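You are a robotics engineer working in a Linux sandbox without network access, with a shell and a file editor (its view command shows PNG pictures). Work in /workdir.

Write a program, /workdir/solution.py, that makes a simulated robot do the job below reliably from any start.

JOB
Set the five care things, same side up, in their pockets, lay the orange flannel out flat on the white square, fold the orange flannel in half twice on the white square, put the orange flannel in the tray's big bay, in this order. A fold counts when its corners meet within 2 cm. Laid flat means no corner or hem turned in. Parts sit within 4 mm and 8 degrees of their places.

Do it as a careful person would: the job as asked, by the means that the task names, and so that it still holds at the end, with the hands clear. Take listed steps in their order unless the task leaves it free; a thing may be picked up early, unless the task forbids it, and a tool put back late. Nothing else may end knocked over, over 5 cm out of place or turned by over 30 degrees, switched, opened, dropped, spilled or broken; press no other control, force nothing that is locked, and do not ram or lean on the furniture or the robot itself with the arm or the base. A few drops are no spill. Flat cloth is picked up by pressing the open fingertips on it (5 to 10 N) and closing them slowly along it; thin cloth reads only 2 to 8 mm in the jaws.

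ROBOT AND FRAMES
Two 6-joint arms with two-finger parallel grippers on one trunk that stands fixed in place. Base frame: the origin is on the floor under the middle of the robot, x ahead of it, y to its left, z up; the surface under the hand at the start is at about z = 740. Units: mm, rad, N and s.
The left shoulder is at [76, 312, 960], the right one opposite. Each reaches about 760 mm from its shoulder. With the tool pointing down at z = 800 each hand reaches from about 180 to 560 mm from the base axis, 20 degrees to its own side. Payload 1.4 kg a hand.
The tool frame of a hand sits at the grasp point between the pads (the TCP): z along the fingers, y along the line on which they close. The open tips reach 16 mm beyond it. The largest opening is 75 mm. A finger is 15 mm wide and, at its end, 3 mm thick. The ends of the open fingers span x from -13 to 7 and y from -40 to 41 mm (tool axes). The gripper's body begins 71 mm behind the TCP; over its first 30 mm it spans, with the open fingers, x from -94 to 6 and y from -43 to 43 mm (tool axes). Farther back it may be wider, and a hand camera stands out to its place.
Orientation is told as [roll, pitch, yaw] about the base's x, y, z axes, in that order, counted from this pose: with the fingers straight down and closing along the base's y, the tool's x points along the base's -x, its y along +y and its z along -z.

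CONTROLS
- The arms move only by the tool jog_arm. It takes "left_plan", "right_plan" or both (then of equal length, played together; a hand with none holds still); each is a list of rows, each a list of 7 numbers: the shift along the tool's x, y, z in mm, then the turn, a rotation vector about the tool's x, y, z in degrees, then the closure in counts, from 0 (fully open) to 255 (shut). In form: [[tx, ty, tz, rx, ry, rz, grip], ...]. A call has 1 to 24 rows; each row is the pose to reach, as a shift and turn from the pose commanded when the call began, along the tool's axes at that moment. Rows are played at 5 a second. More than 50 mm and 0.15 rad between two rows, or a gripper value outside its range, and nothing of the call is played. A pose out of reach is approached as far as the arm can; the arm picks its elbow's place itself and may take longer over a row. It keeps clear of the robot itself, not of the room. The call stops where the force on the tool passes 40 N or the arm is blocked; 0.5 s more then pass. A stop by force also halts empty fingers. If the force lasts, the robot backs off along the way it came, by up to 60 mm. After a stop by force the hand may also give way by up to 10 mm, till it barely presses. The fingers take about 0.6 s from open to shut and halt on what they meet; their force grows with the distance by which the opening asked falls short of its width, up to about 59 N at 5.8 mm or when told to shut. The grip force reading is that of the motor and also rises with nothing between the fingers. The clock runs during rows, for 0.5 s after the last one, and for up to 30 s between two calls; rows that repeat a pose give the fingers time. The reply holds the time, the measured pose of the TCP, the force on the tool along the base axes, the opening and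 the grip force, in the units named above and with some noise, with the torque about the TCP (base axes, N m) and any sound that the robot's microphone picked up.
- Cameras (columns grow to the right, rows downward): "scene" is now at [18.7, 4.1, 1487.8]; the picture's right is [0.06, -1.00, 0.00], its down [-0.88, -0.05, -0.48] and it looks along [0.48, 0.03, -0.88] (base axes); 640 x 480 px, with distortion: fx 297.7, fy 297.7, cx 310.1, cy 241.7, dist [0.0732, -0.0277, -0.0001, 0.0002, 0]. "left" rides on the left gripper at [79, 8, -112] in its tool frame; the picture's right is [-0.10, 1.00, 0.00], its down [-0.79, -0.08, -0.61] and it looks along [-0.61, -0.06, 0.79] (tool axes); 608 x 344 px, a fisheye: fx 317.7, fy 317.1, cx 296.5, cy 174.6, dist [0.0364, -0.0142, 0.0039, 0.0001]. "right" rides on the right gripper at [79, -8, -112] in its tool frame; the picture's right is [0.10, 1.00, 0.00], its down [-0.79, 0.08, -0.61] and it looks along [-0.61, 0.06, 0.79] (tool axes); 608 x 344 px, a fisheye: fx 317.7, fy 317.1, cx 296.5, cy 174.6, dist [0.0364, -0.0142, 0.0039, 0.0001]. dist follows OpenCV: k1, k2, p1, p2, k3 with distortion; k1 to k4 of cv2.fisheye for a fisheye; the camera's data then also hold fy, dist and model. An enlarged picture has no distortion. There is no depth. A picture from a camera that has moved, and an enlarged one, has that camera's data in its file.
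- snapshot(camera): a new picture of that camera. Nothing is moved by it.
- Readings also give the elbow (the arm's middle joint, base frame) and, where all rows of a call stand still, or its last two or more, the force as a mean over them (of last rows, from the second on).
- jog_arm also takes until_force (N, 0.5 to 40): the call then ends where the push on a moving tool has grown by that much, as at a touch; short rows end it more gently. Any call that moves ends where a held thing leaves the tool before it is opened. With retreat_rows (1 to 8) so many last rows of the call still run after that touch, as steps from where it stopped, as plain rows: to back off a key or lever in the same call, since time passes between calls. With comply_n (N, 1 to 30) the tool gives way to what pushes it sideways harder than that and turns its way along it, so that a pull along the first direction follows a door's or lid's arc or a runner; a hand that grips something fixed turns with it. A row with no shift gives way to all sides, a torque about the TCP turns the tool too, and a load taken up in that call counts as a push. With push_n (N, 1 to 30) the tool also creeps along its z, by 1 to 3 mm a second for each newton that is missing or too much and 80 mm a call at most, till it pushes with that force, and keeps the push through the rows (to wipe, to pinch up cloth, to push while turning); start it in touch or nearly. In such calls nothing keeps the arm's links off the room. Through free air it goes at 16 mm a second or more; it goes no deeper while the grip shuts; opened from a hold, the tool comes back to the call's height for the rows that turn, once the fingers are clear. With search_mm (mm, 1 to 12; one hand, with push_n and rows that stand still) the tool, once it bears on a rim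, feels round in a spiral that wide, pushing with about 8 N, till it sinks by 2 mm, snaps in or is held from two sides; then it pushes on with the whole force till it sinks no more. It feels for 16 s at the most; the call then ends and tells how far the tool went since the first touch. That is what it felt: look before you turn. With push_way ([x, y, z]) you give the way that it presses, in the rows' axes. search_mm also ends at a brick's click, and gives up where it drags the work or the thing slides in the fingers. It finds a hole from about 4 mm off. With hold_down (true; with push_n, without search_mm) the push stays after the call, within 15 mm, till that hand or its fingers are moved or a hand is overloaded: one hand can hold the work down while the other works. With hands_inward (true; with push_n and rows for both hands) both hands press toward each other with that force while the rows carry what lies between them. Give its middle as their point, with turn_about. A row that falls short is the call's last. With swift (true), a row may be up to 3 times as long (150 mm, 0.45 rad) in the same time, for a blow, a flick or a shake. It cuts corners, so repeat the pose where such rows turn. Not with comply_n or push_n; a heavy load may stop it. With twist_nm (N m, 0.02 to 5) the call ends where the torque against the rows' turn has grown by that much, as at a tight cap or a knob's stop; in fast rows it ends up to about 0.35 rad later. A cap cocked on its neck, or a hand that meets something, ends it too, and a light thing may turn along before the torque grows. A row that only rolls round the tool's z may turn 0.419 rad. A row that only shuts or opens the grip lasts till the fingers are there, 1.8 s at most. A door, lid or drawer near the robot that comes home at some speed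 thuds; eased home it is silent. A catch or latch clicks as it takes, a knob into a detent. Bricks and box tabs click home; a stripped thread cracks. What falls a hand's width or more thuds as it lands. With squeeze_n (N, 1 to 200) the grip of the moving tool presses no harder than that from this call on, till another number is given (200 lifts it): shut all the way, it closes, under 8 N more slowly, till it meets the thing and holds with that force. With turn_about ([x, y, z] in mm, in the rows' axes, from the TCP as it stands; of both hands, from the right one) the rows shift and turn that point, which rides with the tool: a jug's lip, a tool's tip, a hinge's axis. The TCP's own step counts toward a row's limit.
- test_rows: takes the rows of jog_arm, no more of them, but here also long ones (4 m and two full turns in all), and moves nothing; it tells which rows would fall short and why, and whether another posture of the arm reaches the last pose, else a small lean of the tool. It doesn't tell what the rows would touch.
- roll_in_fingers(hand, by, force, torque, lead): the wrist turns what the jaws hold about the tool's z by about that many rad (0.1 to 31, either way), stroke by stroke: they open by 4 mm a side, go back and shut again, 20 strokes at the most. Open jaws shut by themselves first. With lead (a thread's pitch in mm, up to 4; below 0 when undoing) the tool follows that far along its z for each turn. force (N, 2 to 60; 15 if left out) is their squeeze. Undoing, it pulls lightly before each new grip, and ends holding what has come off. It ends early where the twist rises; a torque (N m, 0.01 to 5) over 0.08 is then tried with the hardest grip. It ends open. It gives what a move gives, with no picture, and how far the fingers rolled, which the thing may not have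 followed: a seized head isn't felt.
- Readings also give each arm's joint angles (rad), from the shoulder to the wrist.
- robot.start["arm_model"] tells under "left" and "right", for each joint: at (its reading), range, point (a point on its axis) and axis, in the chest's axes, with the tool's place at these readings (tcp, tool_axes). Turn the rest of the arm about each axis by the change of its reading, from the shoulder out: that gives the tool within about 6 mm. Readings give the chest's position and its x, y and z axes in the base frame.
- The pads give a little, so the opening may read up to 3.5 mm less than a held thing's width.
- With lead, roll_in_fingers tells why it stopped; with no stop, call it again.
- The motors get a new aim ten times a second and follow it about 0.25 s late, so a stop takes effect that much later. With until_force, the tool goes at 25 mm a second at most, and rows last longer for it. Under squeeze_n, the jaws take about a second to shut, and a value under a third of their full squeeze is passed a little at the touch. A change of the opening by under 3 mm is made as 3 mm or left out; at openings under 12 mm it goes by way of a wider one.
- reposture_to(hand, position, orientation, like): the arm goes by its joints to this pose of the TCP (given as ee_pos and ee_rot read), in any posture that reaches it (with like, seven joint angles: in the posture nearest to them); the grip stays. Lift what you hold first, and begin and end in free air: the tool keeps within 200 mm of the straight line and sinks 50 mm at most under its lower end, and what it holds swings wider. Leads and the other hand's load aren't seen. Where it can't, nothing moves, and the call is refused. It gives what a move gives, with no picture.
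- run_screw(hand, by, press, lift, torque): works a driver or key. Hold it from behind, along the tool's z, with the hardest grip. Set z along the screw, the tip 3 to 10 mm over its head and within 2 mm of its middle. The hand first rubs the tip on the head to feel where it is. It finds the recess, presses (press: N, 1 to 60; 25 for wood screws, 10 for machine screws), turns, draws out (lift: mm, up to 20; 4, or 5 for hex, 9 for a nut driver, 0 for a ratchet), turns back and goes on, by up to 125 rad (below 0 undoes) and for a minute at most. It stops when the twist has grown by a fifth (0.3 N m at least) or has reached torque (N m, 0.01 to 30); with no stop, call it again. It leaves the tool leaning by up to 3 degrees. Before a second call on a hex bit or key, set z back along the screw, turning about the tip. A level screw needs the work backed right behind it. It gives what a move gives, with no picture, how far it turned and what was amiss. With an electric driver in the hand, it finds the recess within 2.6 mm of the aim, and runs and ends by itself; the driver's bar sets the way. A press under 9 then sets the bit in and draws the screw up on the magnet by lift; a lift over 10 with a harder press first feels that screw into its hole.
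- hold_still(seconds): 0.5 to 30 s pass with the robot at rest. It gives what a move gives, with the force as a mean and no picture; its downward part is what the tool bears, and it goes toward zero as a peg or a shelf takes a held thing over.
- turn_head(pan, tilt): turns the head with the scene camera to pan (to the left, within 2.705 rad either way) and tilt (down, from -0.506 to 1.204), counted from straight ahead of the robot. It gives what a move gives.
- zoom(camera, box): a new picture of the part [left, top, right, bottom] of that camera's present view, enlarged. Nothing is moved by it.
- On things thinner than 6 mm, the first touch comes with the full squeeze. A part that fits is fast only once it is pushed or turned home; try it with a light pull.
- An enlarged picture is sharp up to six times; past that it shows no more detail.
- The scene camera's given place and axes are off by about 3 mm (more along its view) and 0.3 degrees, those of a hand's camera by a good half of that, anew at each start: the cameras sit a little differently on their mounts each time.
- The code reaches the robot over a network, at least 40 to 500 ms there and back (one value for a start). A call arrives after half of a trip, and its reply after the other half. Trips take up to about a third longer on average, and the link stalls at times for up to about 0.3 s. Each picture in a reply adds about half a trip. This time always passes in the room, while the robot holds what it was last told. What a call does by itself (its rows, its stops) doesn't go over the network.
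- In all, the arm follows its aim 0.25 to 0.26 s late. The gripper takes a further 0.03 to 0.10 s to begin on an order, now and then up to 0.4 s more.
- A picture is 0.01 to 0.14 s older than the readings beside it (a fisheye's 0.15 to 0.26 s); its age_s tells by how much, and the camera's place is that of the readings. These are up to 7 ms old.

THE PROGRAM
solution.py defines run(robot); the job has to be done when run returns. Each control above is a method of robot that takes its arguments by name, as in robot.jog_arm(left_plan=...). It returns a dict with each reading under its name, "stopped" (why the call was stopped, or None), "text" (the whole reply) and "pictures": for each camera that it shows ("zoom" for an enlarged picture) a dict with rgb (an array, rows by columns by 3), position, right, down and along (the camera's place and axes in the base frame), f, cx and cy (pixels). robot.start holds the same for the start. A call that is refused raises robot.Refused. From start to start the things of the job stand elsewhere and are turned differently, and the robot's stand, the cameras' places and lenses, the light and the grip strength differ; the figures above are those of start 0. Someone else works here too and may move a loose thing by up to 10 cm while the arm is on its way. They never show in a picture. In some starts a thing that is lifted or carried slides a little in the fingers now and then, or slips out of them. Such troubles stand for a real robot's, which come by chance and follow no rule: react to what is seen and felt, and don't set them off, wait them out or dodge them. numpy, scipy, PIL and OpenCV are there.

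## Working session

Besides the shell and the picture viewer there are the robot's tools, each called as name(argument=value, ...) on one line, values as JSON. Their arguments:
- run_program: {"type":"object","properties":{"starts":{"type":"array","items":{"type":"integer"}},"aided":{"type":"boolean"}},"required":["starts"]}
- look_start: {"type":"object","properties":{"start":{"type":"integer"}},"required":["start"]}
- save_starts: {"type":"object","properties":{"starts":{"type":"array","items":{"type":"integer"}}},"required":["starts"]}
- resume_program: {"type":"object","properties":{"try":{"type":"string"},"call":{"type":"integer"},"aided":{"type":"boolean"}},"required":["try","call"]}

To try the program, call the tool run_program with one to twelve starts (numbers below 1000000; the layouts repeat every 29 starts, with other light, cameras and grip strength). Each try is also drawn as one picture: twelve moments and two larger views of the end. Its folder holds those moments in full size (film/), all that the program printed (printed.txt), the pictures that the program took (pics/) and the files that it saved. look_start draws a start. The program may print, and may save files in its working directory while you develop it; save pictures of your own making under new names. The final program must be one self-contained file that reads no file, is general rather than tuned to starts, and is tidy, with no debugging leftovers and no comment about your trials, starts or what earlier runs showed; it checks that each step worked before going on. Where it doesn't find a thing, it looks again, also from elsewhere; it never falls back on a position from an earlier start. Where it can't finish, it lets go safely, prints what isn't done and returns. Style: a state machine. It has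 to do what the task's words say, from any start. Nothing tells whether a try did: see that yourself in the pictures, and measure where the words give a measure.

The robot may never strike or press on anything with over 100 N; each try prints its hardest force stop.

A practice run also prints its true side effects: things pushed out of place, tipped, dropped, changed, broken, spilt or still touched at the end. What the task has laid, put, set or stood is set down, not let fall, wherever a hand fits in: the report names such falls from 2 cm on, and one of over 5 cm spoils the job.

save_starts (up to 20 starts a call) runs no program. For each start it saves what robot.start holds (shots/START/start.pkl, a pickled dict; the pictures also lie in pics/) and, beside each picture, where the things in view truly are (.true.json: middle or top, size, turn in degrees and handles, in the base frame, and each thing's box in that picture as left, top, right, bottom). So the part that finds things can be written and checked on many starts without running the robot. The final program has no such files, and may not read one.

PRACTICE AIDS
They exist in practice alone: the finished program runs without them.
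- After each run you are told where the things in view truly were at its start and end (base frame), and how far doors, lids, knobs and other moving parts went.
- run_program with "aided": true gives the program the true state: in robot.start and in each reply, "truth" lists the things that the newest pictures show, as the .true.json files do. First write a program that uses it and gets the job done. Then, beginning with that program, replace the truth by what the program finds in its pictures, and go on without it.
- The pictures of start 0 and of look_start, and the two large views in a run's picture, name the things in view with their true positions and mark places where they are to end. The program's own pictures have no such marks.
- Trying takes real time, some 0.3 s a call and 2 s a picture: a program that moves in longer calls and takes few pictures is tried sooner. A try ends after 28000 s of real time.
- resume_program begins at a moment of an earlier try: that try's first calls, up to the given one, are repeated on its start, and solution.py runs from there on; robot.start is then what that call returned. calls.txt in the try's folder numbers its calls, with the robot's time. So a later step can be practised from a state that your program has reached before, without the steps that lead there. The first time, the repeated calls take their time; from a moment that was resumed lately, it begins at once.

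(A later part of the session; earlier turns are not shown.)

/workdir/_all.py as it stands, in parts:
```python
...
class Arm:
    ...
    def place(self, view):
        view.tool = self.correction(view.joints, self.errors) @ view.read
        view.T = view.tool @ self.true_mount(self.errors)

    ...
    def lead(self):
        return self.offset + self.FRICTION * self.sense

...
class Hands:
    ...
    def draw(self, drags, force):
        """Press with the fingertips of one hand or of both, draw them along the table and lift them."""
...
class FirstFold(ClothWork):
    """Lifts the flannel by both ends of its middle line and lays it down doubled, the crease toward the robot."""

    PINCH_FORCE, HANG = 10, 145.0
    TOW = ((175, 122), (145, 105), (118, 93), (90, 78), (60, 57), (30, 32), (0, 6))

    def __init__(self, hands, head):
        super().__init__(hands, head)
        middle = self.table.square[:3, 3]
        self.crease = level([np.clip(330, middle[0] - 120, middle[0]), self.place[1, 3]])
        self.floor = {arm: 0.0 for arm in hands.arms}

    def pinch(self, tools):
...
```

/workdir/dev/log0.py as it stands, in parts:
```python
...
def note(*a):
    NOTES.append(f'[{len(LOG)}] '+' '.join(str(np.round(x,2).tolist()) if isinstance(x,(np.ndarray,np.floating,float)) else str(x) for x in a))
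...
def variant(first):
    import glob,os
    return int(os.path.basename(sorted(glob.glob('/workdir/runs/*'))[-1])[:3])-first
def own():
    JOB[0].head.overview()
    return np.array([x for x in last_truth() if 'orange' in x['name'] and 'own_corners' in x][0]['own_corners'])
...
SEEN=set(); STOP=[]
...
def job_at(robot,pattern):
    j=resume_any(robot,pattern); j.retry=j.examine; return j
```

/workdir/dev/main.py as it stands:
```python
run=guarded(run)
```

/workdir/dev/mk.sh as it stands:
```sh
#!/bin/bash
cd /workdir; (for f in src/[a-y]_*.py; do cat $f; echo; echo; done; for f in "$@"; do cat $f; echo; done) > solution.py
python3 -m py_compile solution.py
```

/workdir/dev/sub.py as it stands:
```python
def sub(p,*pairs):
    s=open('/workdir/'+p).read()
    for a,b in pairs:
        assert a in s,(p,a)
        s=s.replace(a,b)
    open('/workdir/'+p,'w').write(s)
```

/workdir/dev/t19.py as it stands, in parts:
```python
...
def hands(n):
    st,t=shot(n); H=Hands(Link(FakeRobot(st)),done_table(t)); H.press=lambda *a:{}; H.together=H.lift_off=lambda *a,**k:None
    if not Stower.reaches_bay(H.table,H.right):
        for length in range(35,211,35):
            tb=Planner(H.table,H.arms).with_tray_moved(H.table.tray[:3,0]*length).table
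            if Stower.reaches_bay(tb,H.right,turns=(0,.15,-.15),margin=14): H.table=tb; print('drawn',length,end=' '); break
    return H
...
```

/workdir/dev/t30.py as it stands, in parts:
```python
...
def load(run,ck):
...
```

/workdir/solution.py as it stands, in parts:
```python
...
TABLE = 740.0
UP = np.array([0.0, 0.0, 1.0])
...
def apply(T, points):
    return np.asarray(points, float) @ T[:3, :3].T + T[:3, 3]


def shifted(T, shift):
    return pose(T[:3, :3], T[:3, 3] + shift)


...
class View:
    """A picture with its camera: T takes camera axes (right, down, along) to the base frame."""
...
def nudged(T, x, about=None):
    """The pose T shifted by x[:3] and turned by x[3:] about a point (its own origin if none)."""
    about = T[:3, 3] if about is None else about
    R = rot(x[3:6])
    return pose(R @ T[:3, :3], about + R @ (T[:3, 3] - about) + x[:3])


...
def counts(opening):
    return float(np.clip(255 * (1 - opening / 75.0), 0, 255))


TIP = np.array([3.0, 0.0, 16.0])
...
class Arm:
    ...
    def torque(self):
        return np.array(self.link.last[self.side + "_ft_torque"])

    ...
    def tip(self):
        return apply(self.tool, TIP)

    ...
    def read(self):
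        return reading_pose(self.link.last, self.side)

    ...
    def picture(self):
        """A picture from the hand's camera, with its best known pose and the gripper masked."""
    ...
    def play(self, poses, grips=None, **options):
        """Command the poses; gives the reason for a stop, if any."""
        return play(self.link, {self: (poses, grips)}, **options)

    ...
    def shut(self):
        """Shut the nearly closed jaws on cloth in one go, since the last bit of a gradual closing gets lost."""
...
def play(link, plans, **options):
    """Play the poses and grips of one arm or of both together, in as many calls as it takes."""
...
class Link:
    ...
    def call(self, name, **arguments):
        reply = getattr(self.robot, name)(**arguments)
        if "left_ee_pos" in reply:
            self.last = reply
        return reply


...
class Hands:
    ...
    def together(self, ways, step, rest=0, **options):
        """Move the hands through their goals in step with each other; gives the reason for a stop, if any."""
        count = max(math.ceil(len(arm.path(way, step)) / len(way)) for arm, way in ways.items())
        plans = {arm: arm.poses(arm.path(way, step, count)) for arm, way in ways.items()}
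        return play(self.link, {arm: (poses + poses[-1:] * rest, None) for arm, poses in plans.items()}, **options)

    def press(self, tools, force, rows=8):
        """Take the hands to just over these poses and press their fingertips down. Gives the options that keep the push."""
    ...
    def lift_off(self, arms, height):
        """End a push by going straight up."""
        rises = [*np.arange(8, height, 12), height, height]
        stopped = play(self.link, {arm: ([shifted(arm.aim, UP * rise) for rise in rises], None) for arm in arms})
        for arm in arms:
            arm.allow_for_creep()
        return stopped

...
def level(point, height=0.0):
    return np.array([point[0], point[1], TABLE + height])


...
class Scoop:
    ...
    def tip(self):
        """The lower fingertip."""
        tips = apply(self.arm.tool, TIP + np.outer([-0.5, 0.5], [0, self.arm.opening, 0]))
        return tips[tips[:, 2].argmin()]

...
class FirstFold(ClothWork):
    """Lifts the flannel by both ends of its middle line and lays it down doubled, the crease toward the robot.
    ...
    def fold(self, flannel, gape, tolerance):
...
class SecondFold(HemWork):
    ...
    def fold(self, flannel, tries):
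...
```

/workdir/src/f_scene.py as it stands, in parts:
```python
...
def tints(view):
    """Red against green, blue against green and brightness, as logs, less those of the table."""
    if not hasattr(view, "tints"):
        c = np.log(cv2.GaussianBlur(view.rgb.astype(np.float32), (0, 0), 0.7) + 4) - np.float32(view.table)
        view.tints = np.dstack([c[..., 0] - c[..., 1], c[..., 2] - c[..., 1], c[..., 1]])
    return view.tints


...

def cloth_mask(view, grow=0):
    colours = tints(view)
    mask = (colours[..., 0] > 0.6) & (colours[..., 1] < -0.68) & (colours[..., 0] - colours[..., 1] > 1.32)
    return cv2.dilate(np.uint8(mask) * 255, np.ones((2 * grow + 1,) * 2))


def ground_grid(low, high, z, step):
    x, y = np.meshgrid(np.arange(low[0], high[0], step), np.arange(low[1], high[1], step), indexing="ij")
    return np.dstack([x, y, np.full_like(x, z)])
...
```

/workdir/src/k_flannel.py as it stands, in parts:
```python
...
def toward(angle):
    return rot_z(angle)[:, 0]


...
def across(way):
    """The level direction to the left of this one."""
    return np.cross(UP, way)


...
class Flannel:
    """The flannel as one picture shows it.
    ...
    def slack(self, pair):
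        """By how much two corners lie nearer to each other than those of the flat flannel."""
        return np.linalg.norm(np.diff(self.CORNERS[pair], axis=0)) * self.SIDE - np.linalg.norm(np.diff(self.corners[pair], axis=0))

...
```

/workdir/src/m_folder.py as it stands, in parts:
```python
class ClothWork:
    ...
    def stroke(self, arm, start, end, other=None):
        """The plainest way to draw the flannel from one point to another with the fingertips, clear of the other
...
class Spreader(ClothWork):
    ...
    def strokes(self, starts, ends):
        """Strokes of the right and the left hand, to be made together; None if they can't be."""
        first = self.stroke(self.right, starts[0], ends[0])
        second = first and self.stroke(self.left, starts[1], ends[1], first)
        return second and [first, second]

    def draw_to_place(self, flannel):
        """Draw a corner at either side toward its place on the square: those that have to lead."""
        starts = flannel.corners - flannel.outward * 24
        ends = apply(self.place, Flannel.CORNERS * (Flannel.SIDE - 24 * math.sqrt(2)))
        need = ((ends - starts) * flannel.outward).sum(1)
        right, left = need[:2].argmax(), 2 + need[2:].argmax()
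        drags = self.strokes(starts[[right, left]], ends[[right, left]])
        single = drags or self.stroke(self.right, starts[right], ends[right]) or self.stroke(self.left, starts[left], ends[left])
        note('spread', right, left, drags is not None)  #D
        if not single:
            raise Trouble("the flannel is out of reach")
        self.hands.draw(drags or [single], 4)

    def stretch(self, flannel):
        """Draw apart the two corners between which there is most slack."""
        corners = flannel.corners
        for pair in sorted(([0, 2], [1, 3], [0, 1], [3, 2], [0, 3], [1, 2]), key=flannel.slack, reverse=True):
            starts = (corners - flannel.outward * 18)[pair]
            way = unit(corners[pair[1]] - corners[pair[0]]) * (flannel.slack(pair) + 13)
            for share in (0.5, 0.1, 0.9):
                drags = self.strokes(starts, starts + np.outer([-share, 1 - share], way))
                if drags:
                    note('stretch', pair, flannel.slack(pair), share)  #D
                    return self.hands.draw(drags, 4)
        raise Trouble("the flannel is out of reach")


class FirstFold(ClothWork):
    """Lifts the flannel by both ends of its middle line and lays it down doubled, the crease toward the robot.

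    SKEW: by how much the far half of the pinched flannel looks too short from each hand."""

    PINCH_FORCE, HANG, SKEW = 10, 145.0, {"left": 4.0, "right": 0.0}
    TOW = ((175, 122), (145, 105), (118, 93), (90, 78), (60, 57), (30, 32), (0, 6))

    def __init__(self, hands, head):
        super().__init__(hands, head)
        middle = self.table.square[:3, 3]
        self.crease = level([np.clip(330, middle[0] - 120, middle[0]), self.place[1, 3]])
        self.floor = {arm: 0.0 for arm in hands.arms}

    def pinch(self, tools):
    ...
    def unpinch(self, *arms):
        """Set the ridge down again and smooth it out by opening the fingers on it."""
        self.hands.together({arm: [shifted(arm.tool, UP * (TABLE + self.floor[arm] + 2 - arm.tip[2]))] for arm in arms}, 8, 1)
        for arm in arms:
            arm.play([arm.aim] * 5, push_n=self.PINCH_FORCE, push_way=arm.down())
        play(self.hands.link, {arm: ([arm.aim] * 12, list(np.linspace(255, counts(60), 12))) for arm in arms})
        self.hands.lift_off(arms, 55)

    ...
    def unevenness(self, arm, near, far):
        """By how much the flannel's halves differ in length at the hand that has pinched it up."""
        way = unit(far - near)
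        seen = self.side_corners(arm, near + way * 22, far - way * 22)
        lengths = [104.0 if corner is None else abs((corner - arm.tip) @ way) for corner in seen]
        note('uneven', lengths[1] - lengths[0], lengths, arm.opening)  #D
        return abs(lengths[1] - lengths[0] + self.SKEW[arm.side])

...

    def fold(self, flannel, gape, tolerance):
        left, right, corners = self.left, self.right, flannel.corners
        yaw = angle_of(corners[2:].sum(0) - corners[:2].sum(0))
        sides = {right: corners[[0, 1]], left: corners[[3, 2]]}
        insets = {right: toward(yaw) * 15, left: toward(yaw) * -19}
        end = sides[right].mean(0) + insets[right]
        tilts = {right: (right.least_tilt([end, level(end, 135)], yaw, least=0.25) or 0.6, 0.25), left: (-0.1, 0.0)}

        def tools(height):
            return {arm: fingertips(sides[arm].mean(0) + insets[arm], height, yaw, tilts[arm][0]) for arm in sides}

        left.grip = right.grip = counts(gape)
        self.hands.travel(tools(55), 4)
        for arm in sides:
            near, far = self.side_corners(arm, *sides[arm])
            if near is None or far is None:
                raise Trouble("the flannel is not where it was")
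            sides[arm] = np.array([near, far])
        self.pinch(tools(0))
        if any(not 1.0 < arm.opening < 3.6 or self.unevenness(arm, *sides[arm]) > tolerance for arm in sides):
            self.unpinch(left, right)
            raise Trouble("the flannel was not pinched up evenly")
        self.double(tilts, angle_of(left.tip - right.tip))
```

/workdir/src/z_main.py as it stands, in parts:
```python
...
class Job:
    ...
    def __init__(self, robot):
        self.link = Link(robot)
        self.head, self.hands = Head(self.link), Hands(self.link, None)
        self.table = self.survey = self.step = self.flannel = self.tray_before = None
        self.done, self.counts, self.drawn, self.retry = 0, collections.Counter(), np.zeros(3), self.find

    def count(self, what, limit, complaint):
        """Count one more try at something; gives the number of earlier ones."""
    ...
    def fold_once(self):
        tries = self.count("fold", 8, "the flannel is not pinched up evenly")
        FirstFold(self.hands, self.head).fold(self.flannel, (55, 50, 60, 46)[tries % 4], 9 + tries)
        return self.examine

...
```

```bash
cd /workdir; for r in runs/04[3-9]* runs/05[0-8]*; do echo "$r: $(grep -o -E '(GAPE|gape|PINCH[A-Z_]*)[A-Za-z_, ]* = [^#]{1,40}' $r/solution.py | head -2 | tr '\n' ';') $(grep -E 'pinch|PINCH' $r/notes.txt 2>/dev/null | head -4 | cut -c1-70 | tr '\n' ';')"; done; cat > dev/t34.py <<'E'
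from t30 import *
j,goto,LG=load('154_start116','154_start116/ck_fold_once.pkl')
import inspect
goto(492); p=j.link.call()['pictures']['zoom']; v=View(p); v.table=j.head.wide.table
m=cloth_mask(v); m2=cv2.morphologyEx(m,cv2.MORPH_CLOSE,np.ones((7,7)))
print(v.rgb.shape); cv2.imwrite('/workdir/v/o.png',np.hstack([v.rgb[...,::-1],np.dstack([m]*3),np.dstack([m2]*3)]))
E
cd dev; python3 t34.py; sed -n 60,186p ../src/f_scene.py
```

```text
runs/043_start13:  
runs/043_start15:  
runs/043_start24:  
runs/043_start6:  
runs/044_start13:  
runs/045_start0:  
runs/045_start15:  
runs/045_start23:  
runs/045_start4:  
runs/046_start10:  
runs/046_start13:  
runs/046_start15:  
runs/046_start16:  
runs/046_start21:  
runs/046_start23:  
runs/047_start15:  
runs/047_start16:  
runs/047_start25:  
runs/048_start15: PINCH, PINCH_FORCE, HANG = 25.0, 55.0, 10, 150.0; [66] pinched right [391.56, 25.67, 746.46] 4.1 None;[71] pinched left [394.78, 225.25, 733.23] 2.0 None;
runs/048_start6: PINCH, PINCH_FORCE, HANG = 25.0, 55.0, 10, 150.0; [56] pinched right [376.83, 58.54, 742.14] 2.0 None;[61] pinched left [372.17, 261.97, 740.8] 2.0 None;
runs/049_start6: PINCH, PINCH_FORCE, HANG = 25.0, 55.0, 10, 150.0; 
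runs/050_start6: PINCH, PINCH_FORCE, HANG = 25.0, 55.0, 10, 150.0; 
runs/051_start13: PINCH, PINCH_FORCE, HANG = 25.0, 55.0, 10, 150.0;GAPE, SHALLOW, STEEP = 40.0, math.pi / 6, math.pi / 4; [56] pinched right [392.64, 72.85, 745.53] 2.1 None;[62] pinched left [386.55, 274.13, 739.74] 2.1 None;
runs/051_start14: PINCH, PINCH_FORCE, HANG = 25.0, 55.0, 10, 150.0;GAPE, SHALLOW, STEEP = 40.0, math.pi / 6, math.pi / 4; [94] pinched right [381.85, -10.37, 741.89] 2.4 None;[99] pinched left [363.61, 193.9, 736.08] 2.4 None;
runs/051_start6: PINCH, PINCH_FORCE, HANG = 25.0, 55.0, 10, 150.0;GAPE, SHALLOW, STEEP = 40.0, math.pi / 6, math.pi / 4; [56] pinched right [374.36, 57.38, 742.34] 2.4 None;[62] pinched left [367.1, 251.86, 741.5] 4.4 None;
runs/052_start6:  
runs/053_start6: PINCH, PINCH_FORCE, HANG = 25.0, 55.0, 10, 150.0;GAPE, SHALLOW, STEEP = 40.0, math.pi / 6, math.pi / 4; 
runs/054_start6: PINCH, PINCH_FORCE, HANG = 25.0, 55.0, 10, 150.0;GAPE, SHALLOW, STEEP = 40.0, math.pi / 6, math.pi / 4; [6] pinched right [-0.03, 5.94, 2.15] 2.0 None;[10] pinched left [-2.11, -3.52, 0.31] 2.0 None;
runs/055_start6: GAPE, FLAP, PINCH_FORCE = 25.0, 36.0, 22.0, 8; [7] pinched right [-0.9, 7.58, 2.25] 1.7 None;[10] pinched left [-1.97, -3.05, 0.3] 1.7 None;[26] pinched left [-4.47, -3.59, 1.56] 1.4 None;
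runs/056_start6: GAPE, FLAP, PINCH_FORCE = 25.0, 36.0, 22.0, 8; [5] pinched left [-2.15, -3.02, 0.91] 0.0 None;[20] pinched left [0.97, -0.39, 1.31] 0.0 None;[34] pinched left [-1.0, -3.7, 0.6] 0.0 None;[49] pinched left [2.17, -0.56, 0.51] 0.0 None;
runs/057_start6: PINCH, PINCH_FORCE, HANG = 25.0, 55.0, 10, 150.0;GAPE, SHALLOW, STEEP = 40.0, math.pi / 6, math.pi / 4; 
runs/058_start13: PINCH, PINCH_FORCE, HANG = 55.0, 10, 150.0;GAPE, SHALLOW, STEEP = 40.0, math.pi / 6, math.pi / 4; [62] pinched 2.1 2.7 [390.47, 66.9, 745.19] [388.32, 275.47, 739.85] N;
runs/058_start14: PINCH, PINCH_FORCE, HANG = 55.0, 10, 150.0;GAPE, SHALLOW, STEEP = 40.0, math.pi / 6, math.pi / 4; [88] pinched 2.4 2.0 [367.21, 1.54, 741.92] [358.28, 213.55, 737.25] N;
runs/058_start16: PINCH, PINCH_FORCE, HANG = 55.0, 10, 150.0;GAPE, SHALLOW, STEEP = 40.0, math.pi / 6, math.pi / 4; [62] pinched 7.0 6.1 [441.52, 28.47, 745.61] [435.48, 236.14, 738.88] ;[63] pinched 2.2 2.2 [441.24, 28.59, 745.72] [435.41, 236.04, 739.18] ;
runs/058_start4: PINCH, PINCH_FORCE, HANG = 55.0, 10, 150.0;GAPE, SHALLOW, STEEP = 40.0, math.pi / 6, math.pi / 4; [62] pinched 2.4 2.0 [379.77, 26.29, 742.79] [370.85, 234.64, 737.18] ;
(480, 640, 3)
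    return places


def likely_places(view, kind, low, high, count, base=0.0, step=2.0):
    """Poses within a region at which the picture has the colour and shape of the kind's top."""
    grid = ground_grid(low, high, TABLE + base + kind.height - 2, step)
    image = likeness(from_above(view, tints(view), grid), kind.tint)
    yaws = [0.0] if kind.round else np.arange(0, math.pi, math.pi / 24)
    return [flat_pose(x, y, yaw, TABLE + base)
            for score, x, y, yaw in best_places(image, grid, kind.size - 3, kind.corner - 1.5, yaws, count) if score > 0.06]


def fit_thing(view, kind, guess, spread=(6, 6, 0.01, 1e-4, 1e-4, 0.15), reach=5.0, above=-1.0, axes=np.eye(3)):
    """Fit a thing's pose to a picture; gives the pose and how well it matches (0 to 1).
    spread: how far it may be off the guess, along and about the given axes."""
    scale = view.f[0] / np.linalg.norm(guess[:3, 3] - view.T[:3, 3])
    reaches = [max(1.0, scale * reach * share) for share in (1, 0.7, 0.5, 0.3, 0.2, 0.12, 0.1)]
    views = [(view, lambda thing, camera: kind.edges(thing, camera, above), getattr(view, "hidden", None))]
    middle = apply(guess, [0, 0, kind.grip])
    x, _, share, count = fit_edges(views, lambda x, i: (nudged(guess, x, middle), view.T), np.zeros(6),
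                                   lambda x: (x.reshape(2, 3) @ axes).ravel() / spread, reaches)
    T = nudged(guess, x, middle)
    top = ground_grid((-0.3, -0.3), (0.31, 0.31), 1, 0.1).reshape(-1, 3) * kind.size
    colour = np.median(from_above(view, tints(view), apply(T, top)), 0)
    shade = 1.5 if view.model == "fisheye" else 0.45
    tint = min(1.0, 2 * float(likeness(colour, kind.tint, (0.13, 0.13, shade))))
    return T, share * tint * min(1.0, count / 25)


class Head:
    """The scene camera."""

    TABLE_LOW, TABLE_HIGH = (190.0, -720.0), (900.0, 720.0)

    def __init__(self, link):
        self.link, self.error, self.wide = link, np.eye(4), None

    def turn(self, pan, tilt, square=None):
        """Look another way; a square that was found before keeps the places that are known from then good."""
        self.link.call("turn_head", pan=pan, tilt=tilt)
        if square is not None:
            self.overview()
            seen, share, _ = self.find_square()
            if share > 0.45:
                self.error = square @ inverse(seen) @ self.error

    def overview(self):
        self.wide = View(self.link.call("snapshot", camera="scene")["pictures"]["scene"])
        self.wide.T = self.error @ self.wide.T
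        self.wide.table = table_colour(self.wide)
        return self.wide

    def close_up(self, points):
        """An enlarged picture that shows all these points."""
        pixels = self.wide.project(np.asarray(points, float))
        low, high = pixels.min(0), pixels.max(0)
        half = min(79, math.ceil(max(14, *((high - low) / [8, 6] + 1)))) * np.array([4, 3])
        middle = np.clip((low + high) / 2, half, [640, 480] - half).round()
        box = [int(v) for v in (*(middle - half), *(middle + half))]
        view = View(self.link.call("zoom", camera="scene", box=box)["pictures"]["zoom"])
        view.T, view.table = self.error @ view.T, self.wide.table
        return view

    def close_up_of(self, T, size, margin=20):
        return self.close_up(apply(T, [[x * (size[0] / 2 + margin), y * (size[1] / 2 + margin), 10]
                                       for x in (-1, 1) for y in (-1, 1)]))

    def guess_tray(self):
        grid = ground_grid(self.TABLE_LOW, self.TABLE_HIGH, TABLE + 14, 5.0)
        image = likeness(from_above(self.wide, tints(self.wide), grid), TRAY_TINT, (0.09, 0.12, 0.5))
        _, x, y, yaw = best_places(image, grid, TRAY_SIZE, 8, np.radians(np.arange(0, 180, 3.0)), 1, ring=(5, 25))[0]
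        return flat_pose(x, y, yaw)

    def guess_square(self):
        grid = ground_grid(self.TABLE_LOW, self.TABLE_HIGH, TABLE, 4.0)
        bright = cv2.morphologyEx(np.log(self.wide.rgb.min(2) + np.float32(4)), cv2.MORPH_TOPHAT, np.ones((7, 7)))
        image = np.minimum(from_above(self.wide, bright, grid), 0.5)
        size = (SQUARE_OUTER, SQUARE_OUTER)
        _, x, y, yaw = best_places(image, grid, size, 0, np.radians(np.arange(-45, 45, 2.5)), 1, (-9, 2), (8, 16))[0]
        return flat_pose(x, y, yaw)

    @staticmethod
    def fit_flat(view, model, guess, reaches=(16, 12, 8, 6, 4, 3, 2, 1.5, 1), hidden=None):
        start = np.array([guess[0, 3], guess[1, 3], yaw_of(guess)])
        x, _, share, _ = fit_edges([(view, model, hidden)], lambda x, i: (flat_pose(*x), view.T), start,
                                   lambda x: (x - start) / [20, 20, 0.2], reaches)
        return flat_pose(*x), share

    def find_tray(self):
        """The tray's pose, how well it matches, and the picture it was fitted in."""
        guess = self.guess_tray()
        view = self.close_up_of(guess, TRAY_SIZE, 30)
        fits = [self.fit_flat(view, tray_edges, guess @ pose(rot_z(turn), [0, 0, 0])) for turn in (0, math.pi)]
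        return (*max(fits, key=lambda fit: fit[1]), view)

    def tape_edges(self, square, _):
        """The tape's edges, but for those behind the robot's own platform."""
        return TAPE[apply(square, TAPE.points)[:, 0] > self.TABLE_LOW[0] + 5]

    def find_square(self):
        guess = self.guess_square()
        view = self.close_up_of(guess, (SQUARE_OUTER, SQUARE_OUTER), 30)
        view.hidden = cloth_mask(view, 3)
        fits = [self.fit_flat(view, self.tape_edges, shifted(guess, [x, 0, 0]), (6, 4, 3, 2, 1.5, 1), view.hidden)
                for x in (0, -7, 7, -14, 14, -21, 21)]
        return (*max(fits, key=lambda fit: fit[1]), view)

    def find_fixtures(self):
        """The poses of the tray and of the square. Their known sizes correct the camera's tilt and height."""
        self.overview()
        tray, tray_share, tray_view = self.find_tray()
        square, square_share, square_view = self.find_square()
        note('fixtures', tray[:2, 3], tray_share, square[:2, 3], math.degrees(yaw_of(square)), square_share)  #D
        if tray_share < 0.45 or square_share < 0.45:
            raise Missing("the tray or the square is not to be seen")
        views = [(tray_view, tray_edges, None), (square_view, self.tape_edges, square_view.hidden)]
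        start = np.array([*tray[:2, 3], yaw_of(tray), *square[:2, 3], yaw_of(square), 0, 0, 0])
        pivot = (tray[:3, 3] + square[:3, 3]) / 2

        def camera_error(x):
            return nudged(np.eye(4), [0, 0, x[6], x[7], x[8], 0], pivot)

        x = fit_edges(views, lambda x, i: (flat_pose(*x[3 * i:3 * i + 3]), camera_error(x) @ views[i][0].T), start,
                      lambda x: (x - start) / [10, 10, 0.1, 10, 10, 0.1, 4, 0.005, 0.005], (2, 1.5, 1, 1))[0]
        self.error = camera_error(x) @ self.error
        note('camera', x[:2], x[3:5], math.degrees(x[5]), x[6], np.degrees(x[7:]))  #D
        return flat_pose(*x[:3]), flat_pose(*x[3:6])
```

View /workdir/v/o.png

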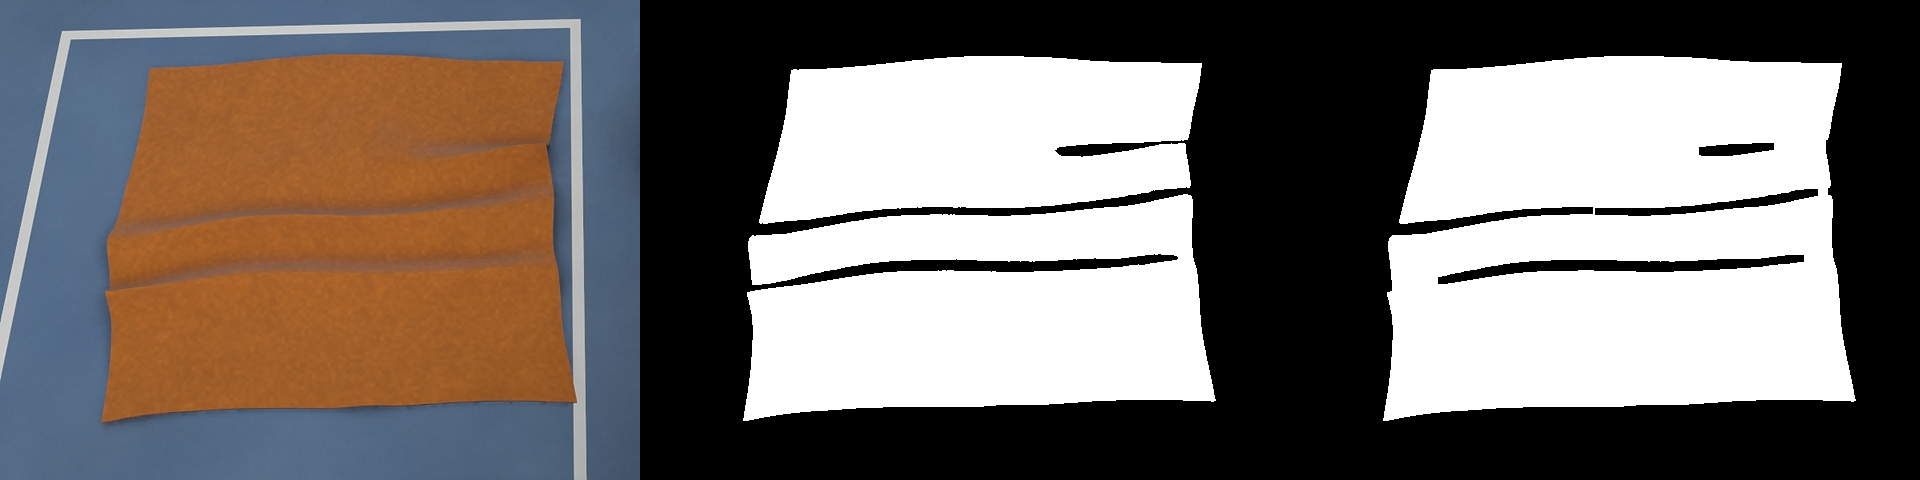

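```bash
cd /workdir; cat > /tmp/e.py <<'E'
exec(open('/workdir/dev/sub.py').read())
sub('src/f_scene.py',("""def cloth_mask(view, grow=0):
    colours = tints(view)
    mask = (colours[..., 0] > 0.6) & (colours[..., 1] < -0.68) & (colours[..., 0] - colours[..., 1] > 1.32)
    return cv2.dilate(np.uint8(mask) * 255, np.ones((2 * grow + 1,) * 2))
""",'''def cloth_mask(view, grow=0):
    """Where the flannel shows: what is orange, and the pale sheen of the ridges within that."""
    colours = tints(view)
    warmth = colours[..., 0] - colours[..., 1]
    mask = np.uint8((colours[..., 0] > 0.6) & (colours[..., 1] < -0.68) & (warmth > 1.32)) * 255
    mask |= cv2.morphologyEx(mask, cv2.MORPH_CLOSE, np.ones((21, 21))) * (warmth > 0.8)
    return cv2.dilate(mask, np.ones((2 * grow + 1,) * 2))
'''))
E
python3 /tmp/e.py
cat > dev/c4.py <<'E'
@guarded
def run(robot):
    j=job_at(robot,'154_start116/ck_fold_once.pkl'); v=variant(155)
    import json
    P=json.load(open('/workdir/dev/var.json'))[v]; note('VAR',P)
    f=FirstFold(j.hands,j.head); f.PINCH_FORCE=P['force']
    class F: corners=np.array([level(p) for p in [[267.0, 47.0], [517.0, 40.0], [520.0, 294.0], [268.0, 300.0]]])
    un=f.unevenness
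    def measure(arm,near,far): un(arm,near,far); return 0
    f.unevenness=measure
    pinch=f.pinch
    def pin(tools):
        tools={a:nudged(T,[P.get('dx',0),0,0,0,P.get('lean'+a.side[0],0)/P['gape'],0],apply(T,TIP)) for a,T in tools.items()}
        if P.get('watch'):
            for arm, tool in tools.items():
                f.hands.press({arm: tool}, f.PINCH_FORCE); f.floor[arm] = arm.tip[2] - TABLE
            for g in P['watch']:
                play(f.hands.link,{a:([a.aim]*4,list(np.linspace(a.grip,counts(g),5)[1:])) for a in tools},squeeze_n=200)
                note('at',g,*[(a.force,a.torque[1]) for a in tools]); f.right.picture(); note((own()-F.corners).round())
            for a in tools: a.shut()
            f.hands.lift_off(tools,25)
        else: pinch(tools)
    f.pinch=pin
    def double(tilts,yaw):
        note('moved',(own()-F.corners).round())
        f.hands.together({a:[shifted(a.tool,UP*(TABLE+150-a.tip[2]))] for a in tilts},20,3)
        C=own(); note('RESULT',P,'hang',np.array([a.tip[2] for a in (f.right,f.right,f.left,f.left)])-C[:,2],'gaps',C[0,2]-C[1,2],C[3,2]-C[2,2],f.right.opening,f.left.opening)
    f.double=double
    f.fold(F,P['gape'],99)
E
cat > dev/var.json <<'E'
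[{"gape":36,"force":10},{"gape":55,"force":10,"watch":[43,31,19,7]},{"gape":42,"force":10},{"gape":55,"force":5},{"gape":72,"force":10}]
E
dev/mk.sh dev/log0.py src/z_main.py dev/main.py; cd dev; python3 t34.py; cd ..;  dev/mk.sh dev/log0.py src/z_main.py dev/c4.py; grep -c . solution.py
```

```text
(480, 640, 3)
2565
```

View /workdir/v/o.png

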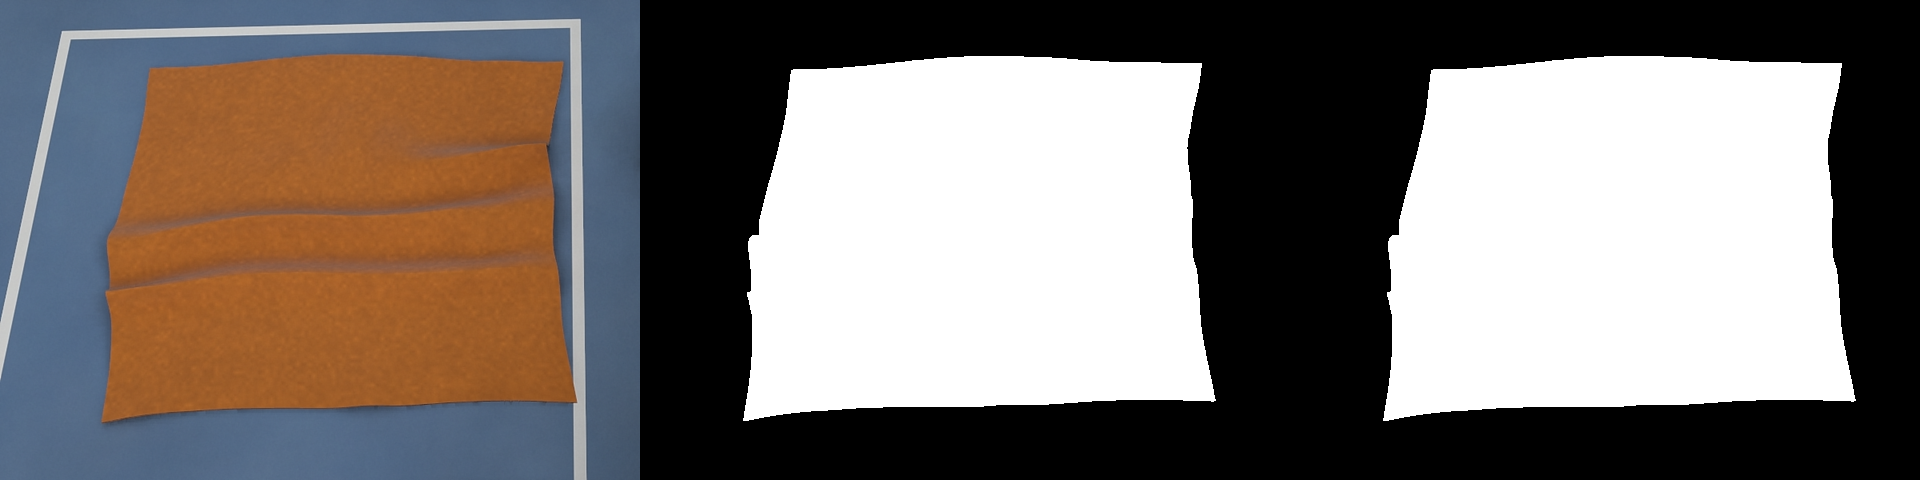

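resume_program(try="154_start116", call=306, aided=true)

```text
start 116: the program ran to its end; ended at 652 s after 17 calls; force stops 0; side effects: flannel is still touched; picture: runs/155_start116/film.png
truly, at the start (base frame, mm): wooden care tray middle [550.0, -190.0, 751.0], turned 153.0 degrees; small wax tin middle [418.0, 399.0, 753.0], turned -83.0 degrees; crepe eraser middle [727.0, -449.0, 754.0], turned 77.0 degrees; small wax tin middle [494.0, -426.0, 753.0], turned 133.0 degrees; cream jar middle [551.0, 378.0, 764.0], turned -99.0 degrees; welt brush middle [682.0, 381.0, 758.0], turned 80.0 degrees; orange flannel middle [468.0, 167.0, 749.0], its own corners [[376.0, 80.0, 741.0], [512.0, 12.0, 743.0], [565.0, 255.0, 741.0], [421.0, 317.0, 741.0]], 57% lying open; white square top [397.0, 180.0, 740.0], turned -90.0 degrees; tray's big bay top [609.0, -220.0, 745.0], turned 153.0 degrees
truly, at the end (base frame, mm): wooden care tray middle [550.0, -190.0, 751.0], turned 153.0 degrees; small wax tin middle [521.0, -100.0, 762.0], turned 172.0 degrees; welt brush middle [447.0, -97.0, 767.0], turned 153.0 degrees; orange flannel middle [396.0, 171.0, 833.0], its own corners [[392.0, 40.0, 777.0], [425.0, 39.0, 787.0], [392.0, 294.0, 777.0], [387.0, 298.0, 776.0]], 16% lying open; white square top [397.0, 180.0, 740.0], turned -90.0 degrees
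```

```bash
cd /workdir; cat > dev/n.sh <<'E'
#!/bin/bash
for r in "$@"; do sed -E 's/np.float64\(([-0-9]+\.[0-9][0-9]?)[0-9]*\)/\1/g; s/array//g; s/([0-9]\.[0-9][0-9])[0-9]+/\1/g' /workdir/runs/${r}_*/notes.txt | cut -c1-220; done
E
chmod +x dev/n.sh; dev/n.sh 155
```

```text
[0] resumed 154_start116/ck_fold_once.pkl 0.0
[0] VAR {'gape': 36, 'force': 10}
[3] corners right [[-0.3, 3.9], [3.1, 2.3]]
[4] corners left [[1.5, 0.4], [-0.6, 1.3]]
[6] pressed None (([-1.40, -0.74,  4.43]), ([-1.29, -1.3 ,  9.91]))
[8] pressed None (([-1.29, -0.81,  0.37]), ([-1.56,  2.65, 10.17]))
[9] pinched 6.7 6.4 None
[10] shut right 2.2 51.1 None
[11] shut left 2.2 55.5 None
[13] corners right [[-2.2, 2.2], [2.6, 1.7]]
[13] uneven -1.07 [107.75, 106.68] 2.0
[14] corners left [[-1.2, 0.4], [0.6, 0.5]]
[14] uneven -2.23 [104.94, 102.71] 2.2
[15] moved [[19.0, -9.0, 1.0], [-20.0, -5.0, 1.0], [-22.0, 0.0, 1.0], [19.0, -2.0, 2.0]]
[17] RESULT {'gape': 36, 'force': 10} hang [116.82, 107.82, 110.32, 112.32] gaps -9.0 -2.0 2.0 2.2
```

```bash
cd /workdir; python3 - <<'E'
s=open('dev/c4.py').read()
a=s.index("        f.hands.together({a:[shifted"); b=s.index("    f.double=double")
s=s[:a]+s[b:]; s=s.replace("note('moved',","note('RESULT',P,'moved',")
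open('dev/c4.py','w').write(s)
E
cat > dev/var.json <<'E'
[{},{"gape":36,"force":10,"dx":4},{"gape":36,"force":10,"dx":-4},{"gape":42,"force":10},{"gape":30,"force":10},{"gape":36,"force":10,"leanr":0.8,"leanl":0.8}]
E
dev/mk.sh dev/log0.py src/z_main.py dev/c4.py
```

```text
(no output)
```

resume_program(try="154_start116", call=306, aided=true)

```text
start 116: the program ran to its end; ended at 649 s after 15 calls; force stops 0; side effects: flannel is still touched; picture: runs/156_start116/film.png
truly, at the start (base frame, mm): wooden care tray middle [550.0, -190.0, 751.0], turned 153.0 degrees; small wax tin middle [418.0, 399.0, 753.0], turned -83.0 degrees; crepe eraser middle [727.0, -449.0, 754.0], turned 77.0 degrees; small wax tin middle [494.0, -426.0, 753.0], turned 133.0 degrees; cream jar middle [551.0, 378.0, 764.0], turned -99.0 degrees; welt brush middle [682.0, 381.0, 758.0], turned 80.0 degrees; orange flannel middle [468.0, 167.0, 749.0], its own corners [[376.0, 80.0, 741.0], [512.0, 12.0, 743.0], [565.0, 255.0, 741.0], [421.0, 317.0, 741.0]], 57% lying open; white square top [397.0, 180.0, 740.0], turned -90.0 degrees; tray's big bay top [609.0, -220.0, 745.0], turned 153.0 degrees
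truly, at the end (base frame, mm): wooden care tray middle [550.0, -190.0, 751.0], turned 153.0 degrees; welt brush middle [447.0, -97.0, 767.0], turned 153.0 degrees; orange flannel middle [393.0, 171.0, 746.0], its own corners [[286.0, 36.0, 741.0], [507.0, 43.0, 742.0], [489.0, 301.0, 741.0], [278.0, 294.0, 741.0]], 87% lying open; white square top [397.0, 180.0, 740.0], turned -90.0 degrees
```

resume_program(try="154_start116", call=306, aided=true)

```text
start 116: the program ran to its end; ended at 649 s after 15 calls; force stops 0; side effects: flannel is still touched; picture: runs/157_start116/film.png
truly, at the start (base frame, mm): wooden care tray middle [550.0, -190.0, 751.0], turned 153.0 degrees; small wax tin middle [418.0, 399.0, 753.0], turned -83.0 degrees; crepe eraser middle [727.0, -449.0, 754.0], turned 77.0 degrees; small wax tin middle [494.0, -426.0, 753.0], turned 133.0 degrees; cream jar middle [551.0, 378.0, 764.0], turned -99.0 degrees; welt brush middle [682.0, 381.0, 758.0], turned 80.0 degrees; orange flannel middle [468.0, 167.0, 749.0], its own corners [[376.0, 80.0, 741.0], [512.0, 12.0, 743.0], [565.0, 255.0, 741.0], [421.0, 317.0, 741.0]], 57% lying open; white square top [397.0, 180.0, 740.0], turned -90.0 degrees; tray's big bay top [609.0, -220.0, 745.0], turned 153.0 degrees
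truly, at the end (base frame, mm): wooden care tray middle [550.0, -190.0, 751.0], turned 153.0 degrees; small wax tin middle [458.0, -221.0, 762.0], turned 162.0 degrees; welt brush middle [447.0, -97.0, 767.0], turned 153.0 degrees; orange flannel middle [393.0, 171.0, 746.0], its own corners [[284.0, 38.0, 741.0], [497.0, 40.0, 741.0], [496.0, 299.0, 741.0], [284.0, 296.0, 742.0]], 88% lying open; white square top [397.0, 180.0, 740.0], turned -90.0 degrees
```

resume_program(try="154_start116", call=306, aided=true)

```text
start 116: the program ran to its end; ended at 660 s after 15 calls; force stops 0; side effects: flannel is still touched; picture: runs/158_start116/film.png
truly, at the start (base frame, mm): wooden care tray middle [550.0, -190.0, 751.0], turned 153.0 degrees; small wax tin middle [418.0, 399.0, 753.0], turned -83.0 degrees; crepe eraser middle [727.0, -449.0, 754.0], turned 77.0 degrees; small wax tin middle [494.0, -426.0, 753.0], turned 133.0 degrees; cream jar middle [551.0, 378.0, 764.0], turned -99.0 degrees; welt brush middle [682.0, 381.0, 758.0], turned 80.0 degrees; orange flannel middle [468.0, 167.0, 749.0], its own corners [[376.0, 80.0, 741.0], [512.0, 12.0, 743.0], [565.0, 255.0, 741.0], [421.0, 317.0, 741.0]], 57% lying open; white square top [397.0, 180.0, 740.0], turned -90.0 degrees; tray's big bay top [609.0, -220.0, 745.0], turned 153.0 degrees
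truly, at the end (base frame, mm): wooden care tray middle [550.0, -190.0, 751.0], turned 153.0 degrees; welt brush middle [447.0, -97.0, 767.0], turned 153.0 degrees; orange flannel middle [395.0, 170.0, 746.0], its own corners [[282.0, 40.0, 741.0], [501.0, 35.0, 742.0], [498.0, 296.0, 741.0], [287.0, 300.0, 742.0]], 88% lying open; white square top [397.0, 180.0, 740.0], turned -90.0 degrees
```

```bash
cd /workdir; dev/n.sh 156 157 158 | grep -E 'VAR|pinched|uneven|RESULT|Error'
```

```text
[0] VAR {'gape': 36, 'force': 10, 'dx': 4}
[9] pinched 6.5 6.6 None
[13] uneven 1.12 [111.52, 112.65] 2.2
[14] uneven -29.46 [117.78, 88.32] 2.2
[15] RESULT {'gape': 36, 'force': 10, 'dx': 4} moved [[19.0, -11.0, 1.0], [-10.0, 3.0, 2.0], [-31.0, 7.0, 1.0], [10.0, -6.0, 1.0]]
[0] VAR {'gape': 36, 'force': 10, 'dx': -4}
[9] pinched 7.2 6.1 None
[13] uneven 1.35 [108.18, 109.52] 2.2
[14] uneven -2.11 [104.30, 102.19] 1.6
[15] RESULT {'gape': 36, 'force': 10, 'dx': -4} moved [[17.0, -9.0, 1.0], [-20.0, 0.0, 1.0], [-24.0, 5.0, 1.0], [16.0, -4.0, 2.0]]
[0] VAR {'gape': 42, 'force': 10}
[9] pinched 7.3 7.3 None
[13] uneven 2.09 [109.85, 111.93] 2.2
[14] uneven -2.03 [104.96, 102.93] 2.3
[15] RESULT {'gape': 42, 'force': 10} moved [[15.0, -7.0, 1.0], [-16.0, -5.0, 2.0], [-22.0, 2.0, 1.0], [19.0, 0.0, 2.0]]
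```

```bash
cd /workdir; cat > /tmp/e.py <<'E'
exec(open('/workdir/dev/sub.py').read())
sub('src/m_folder.py',("return abs(lengths[1] - lengths[0] + self.SKEW[arm.side])","return lengths[1] - lengths[0]"),
('"""By how much the flannel\'s halves differ in length at the hand that has pinched it up."""','"""By how much the flannel\'s far half is longer than the near one, at the hand that has pinched it up."""'),
('''    """Lifts the flannel by both ends of its middle line and lays it down doubled, the crease toward the robot.

    SKEW: by how much the far half of the pinched flannel looks too short from each hand."""

    PINCH_FORCE, HANG, SKEW = 10, 145.0, {"left": 4.0, "right": 0.0}
''','''    """Lifts the flannel by both ends of its middle line and lays it down doubled, the crease toward the robot."""

    PINCH_FORCE, HANG = 10, 145.0
'''),
('''    def fold(self, flannel, gape, tolerance):
        left''','''    def fold(self, flannel, gape, tolerance, trims):
        """trims: how far beyond the middle each hand pinches; they are corrected after an uneven pinch."""
        left'''),
("""        insets = {right: toward(yaw) * 15, left: toward(yaw) * -19}
""","""        insets = {arm: toward(yaw) * inset - across(toward(yaw)) * trims[arm.side] for arm, inset in ((right, 15), (left, -19))}
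"""),
("""        if any(not 1.0 < arm.opening < 3.6 or self.unevenness(arm, *sides[arm]) > tolerance for arm in sides):
            self.unpinch(left, right)
""","""        uneven = {arm: self.unevenness(arm, *sides[arm]) for arm in sides}
        if any(not 1.0 < arm.opening < 3.6 or abs(uneven[arm]) > tolerance for arm in sides):
            for arm in sides:
                trims[arm.side] += np.clip(uneven[arm] / 6, -3, 3)
            self.unpinch(left, right)
"""),
('''    def draw_to_place(self, flannel):
        """Draw a corner at either side toward its place on the square: those that have to lead."""
        starts = flannel.corners - flannel.outward * 24
        ends = apply(self.place, Flannel.CORNERS * (Flannel.SIDE - 24 * math.sqrt(2)))
        need = ((ends - starts) * flannel.outward).sum(1)
''','''    def shortfalls(self, flannel):
        """How far out each corner has to go to reach its place."""
        return ((apply(self.place, Flannel.CORNERS * Flannel.SIDE) - flannel.corners) * flannel.outward).sum(1)

    def draw_to_place(self, flannel):
        """Draw a corner at either side toward its place on the square: those that have to lead."""
        starts, need = flannel.corners - flannel.outward * 24, self.shortfalls(flannel)
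        ends = apply(self.place, Flannel.CORNERS * (Flannel.SIDE - 24 * math.sqrt(2)))
'''),
('''        """Draw apart the two corners between which there is most slack."""''','''        """Draw apart the two corners between which there is most slack. At the right side there is room for one hand only."""'''),
("""            for share in (0.5, 0.1, 0.9):
                drags = self.strokes(starts, starts + np.outer([-share, 1 - share], way))
                if drags:
                    note('stretch', pair, flannel.slack(pair), share)  #D
                    return self.hands.draw(drags, 4)
""","""            if pair == [0, 1]:
                options = ([self.stroke(self.right, starts[i], starts[i] + way * (1.6 * i - 0.8))]
                           for i in np.argsort(-self.shortfalls(flannel)[:2]))
            else:
                options = (self.strokes(starts, starts + np.outer([-share, 1 - share], way)) for share in (0.5, 0.1, 0.9))
            for drags in options:
                if drags and drags[0]:
                    note('stretch', pair, flannel.slack(pair))  #D
                    return self.hands.draw(drags, 4)
"""))
sub('src/z_main.py',("(55, 50, 60, 46)[tries % 4], 9 + tries)","(40, 44, 37, 48)[tries % 4], 11 + tries, self.trims)"),
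("""collections.Counter(), np.zeros(3), self.find
""","""collections.Counter(), np.zeros(3), self.find
        self.trims = {"left": -2.5, "right": -0.5}
"""))
E
python3 /tmp/e.py; cat > dev/c3.py <<'E'
@guarded
def run(robot):
    j=job_at(robot,'154_start116/ck_fold_once.pkl'); STOP.append('look'); j.trims={"left": -2.5, "right": -0.5}; SEEN.add('fold_once')
    j.run(j.examine)
E
dev/mk.sh dev/log0.py src/z_main.py dev/c3.py; python3 -c "
import numpy as np
UP=np.array([0,0,1.]); print(-np.cross(UP,[0,1,0]))"
```

```text
[ 1. -0. -0.]
```

resume_program(try="154_start116", call=306, aided=true)

```text
start 116: the program ran to its end; ended at 916 s after 134 calls; force stops 0; side effects: none; picture: runs/159_start116/film.png
truly, at the start (base frame, mm): wooden care tray middle [550.0, -190.0, 751.0], turned 153.0 degrees; small wax tin middle [418.0, 399.0, 753.0], turned -83.0 degrees; crepe eraser middle [727.0, -449.0, 754.0], turned 77.0 degrees; small wax tin middle [494.0, -426.0, 753.0], turned 133.0 degrees; cream jar middle [551.0, 378.0, 764.0], turned -99.0 degrees; welt brush middle [682.0, 381.0, 758.0], turned 80.0 degrees; orange flannel middle [468.0, 167.0, 749.0], its own corners [[376.0, 80.0, 741.0], [512.0, 12.0, 743.0], [565.0, 255.0, 741.0], [421.0, 317.0, 741.0]], 57% lying open; white square top [397.0, 180.0, 740.0], turned -90.0 degrees; tray's big bay top [609.0, -220.0, 745.0], turned 153.0 degrees
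truly, at the end (base frame, mm): wooden care tray middle [550.0, -190.0, 751.0], turned 153.0 degrees; small wax tin middle [458.0, -221.0, 762.0], turned 162.0 degrees; crepe eraser middle [401.0, -191.0, 763.0], turned 153.0 degrees; small wax tin middle [521.0, -100.0, 762.0], turned 172.0 degrees; cream jar middle [490.0, -161.0, 773.0], turned 165.0 degrees; welt brush middle [447.0, -97.0, 767.0], turned 153.0 degrees; orange flannel middle [595.0, -212.0, 751.0], its own corners [[522.0, -234.0, 746.0], [519.0, -234.0, 747.0], [505.0, -238.0, 749.0], [509.0, -234.0, 752.0]], 30% lying open; white square top [397.0, 180.0, 740.0], turned -90.0 degrees; tray's big bay top [609.0, -220.0, 745.0], turned 153.0 degrees
EXC
```

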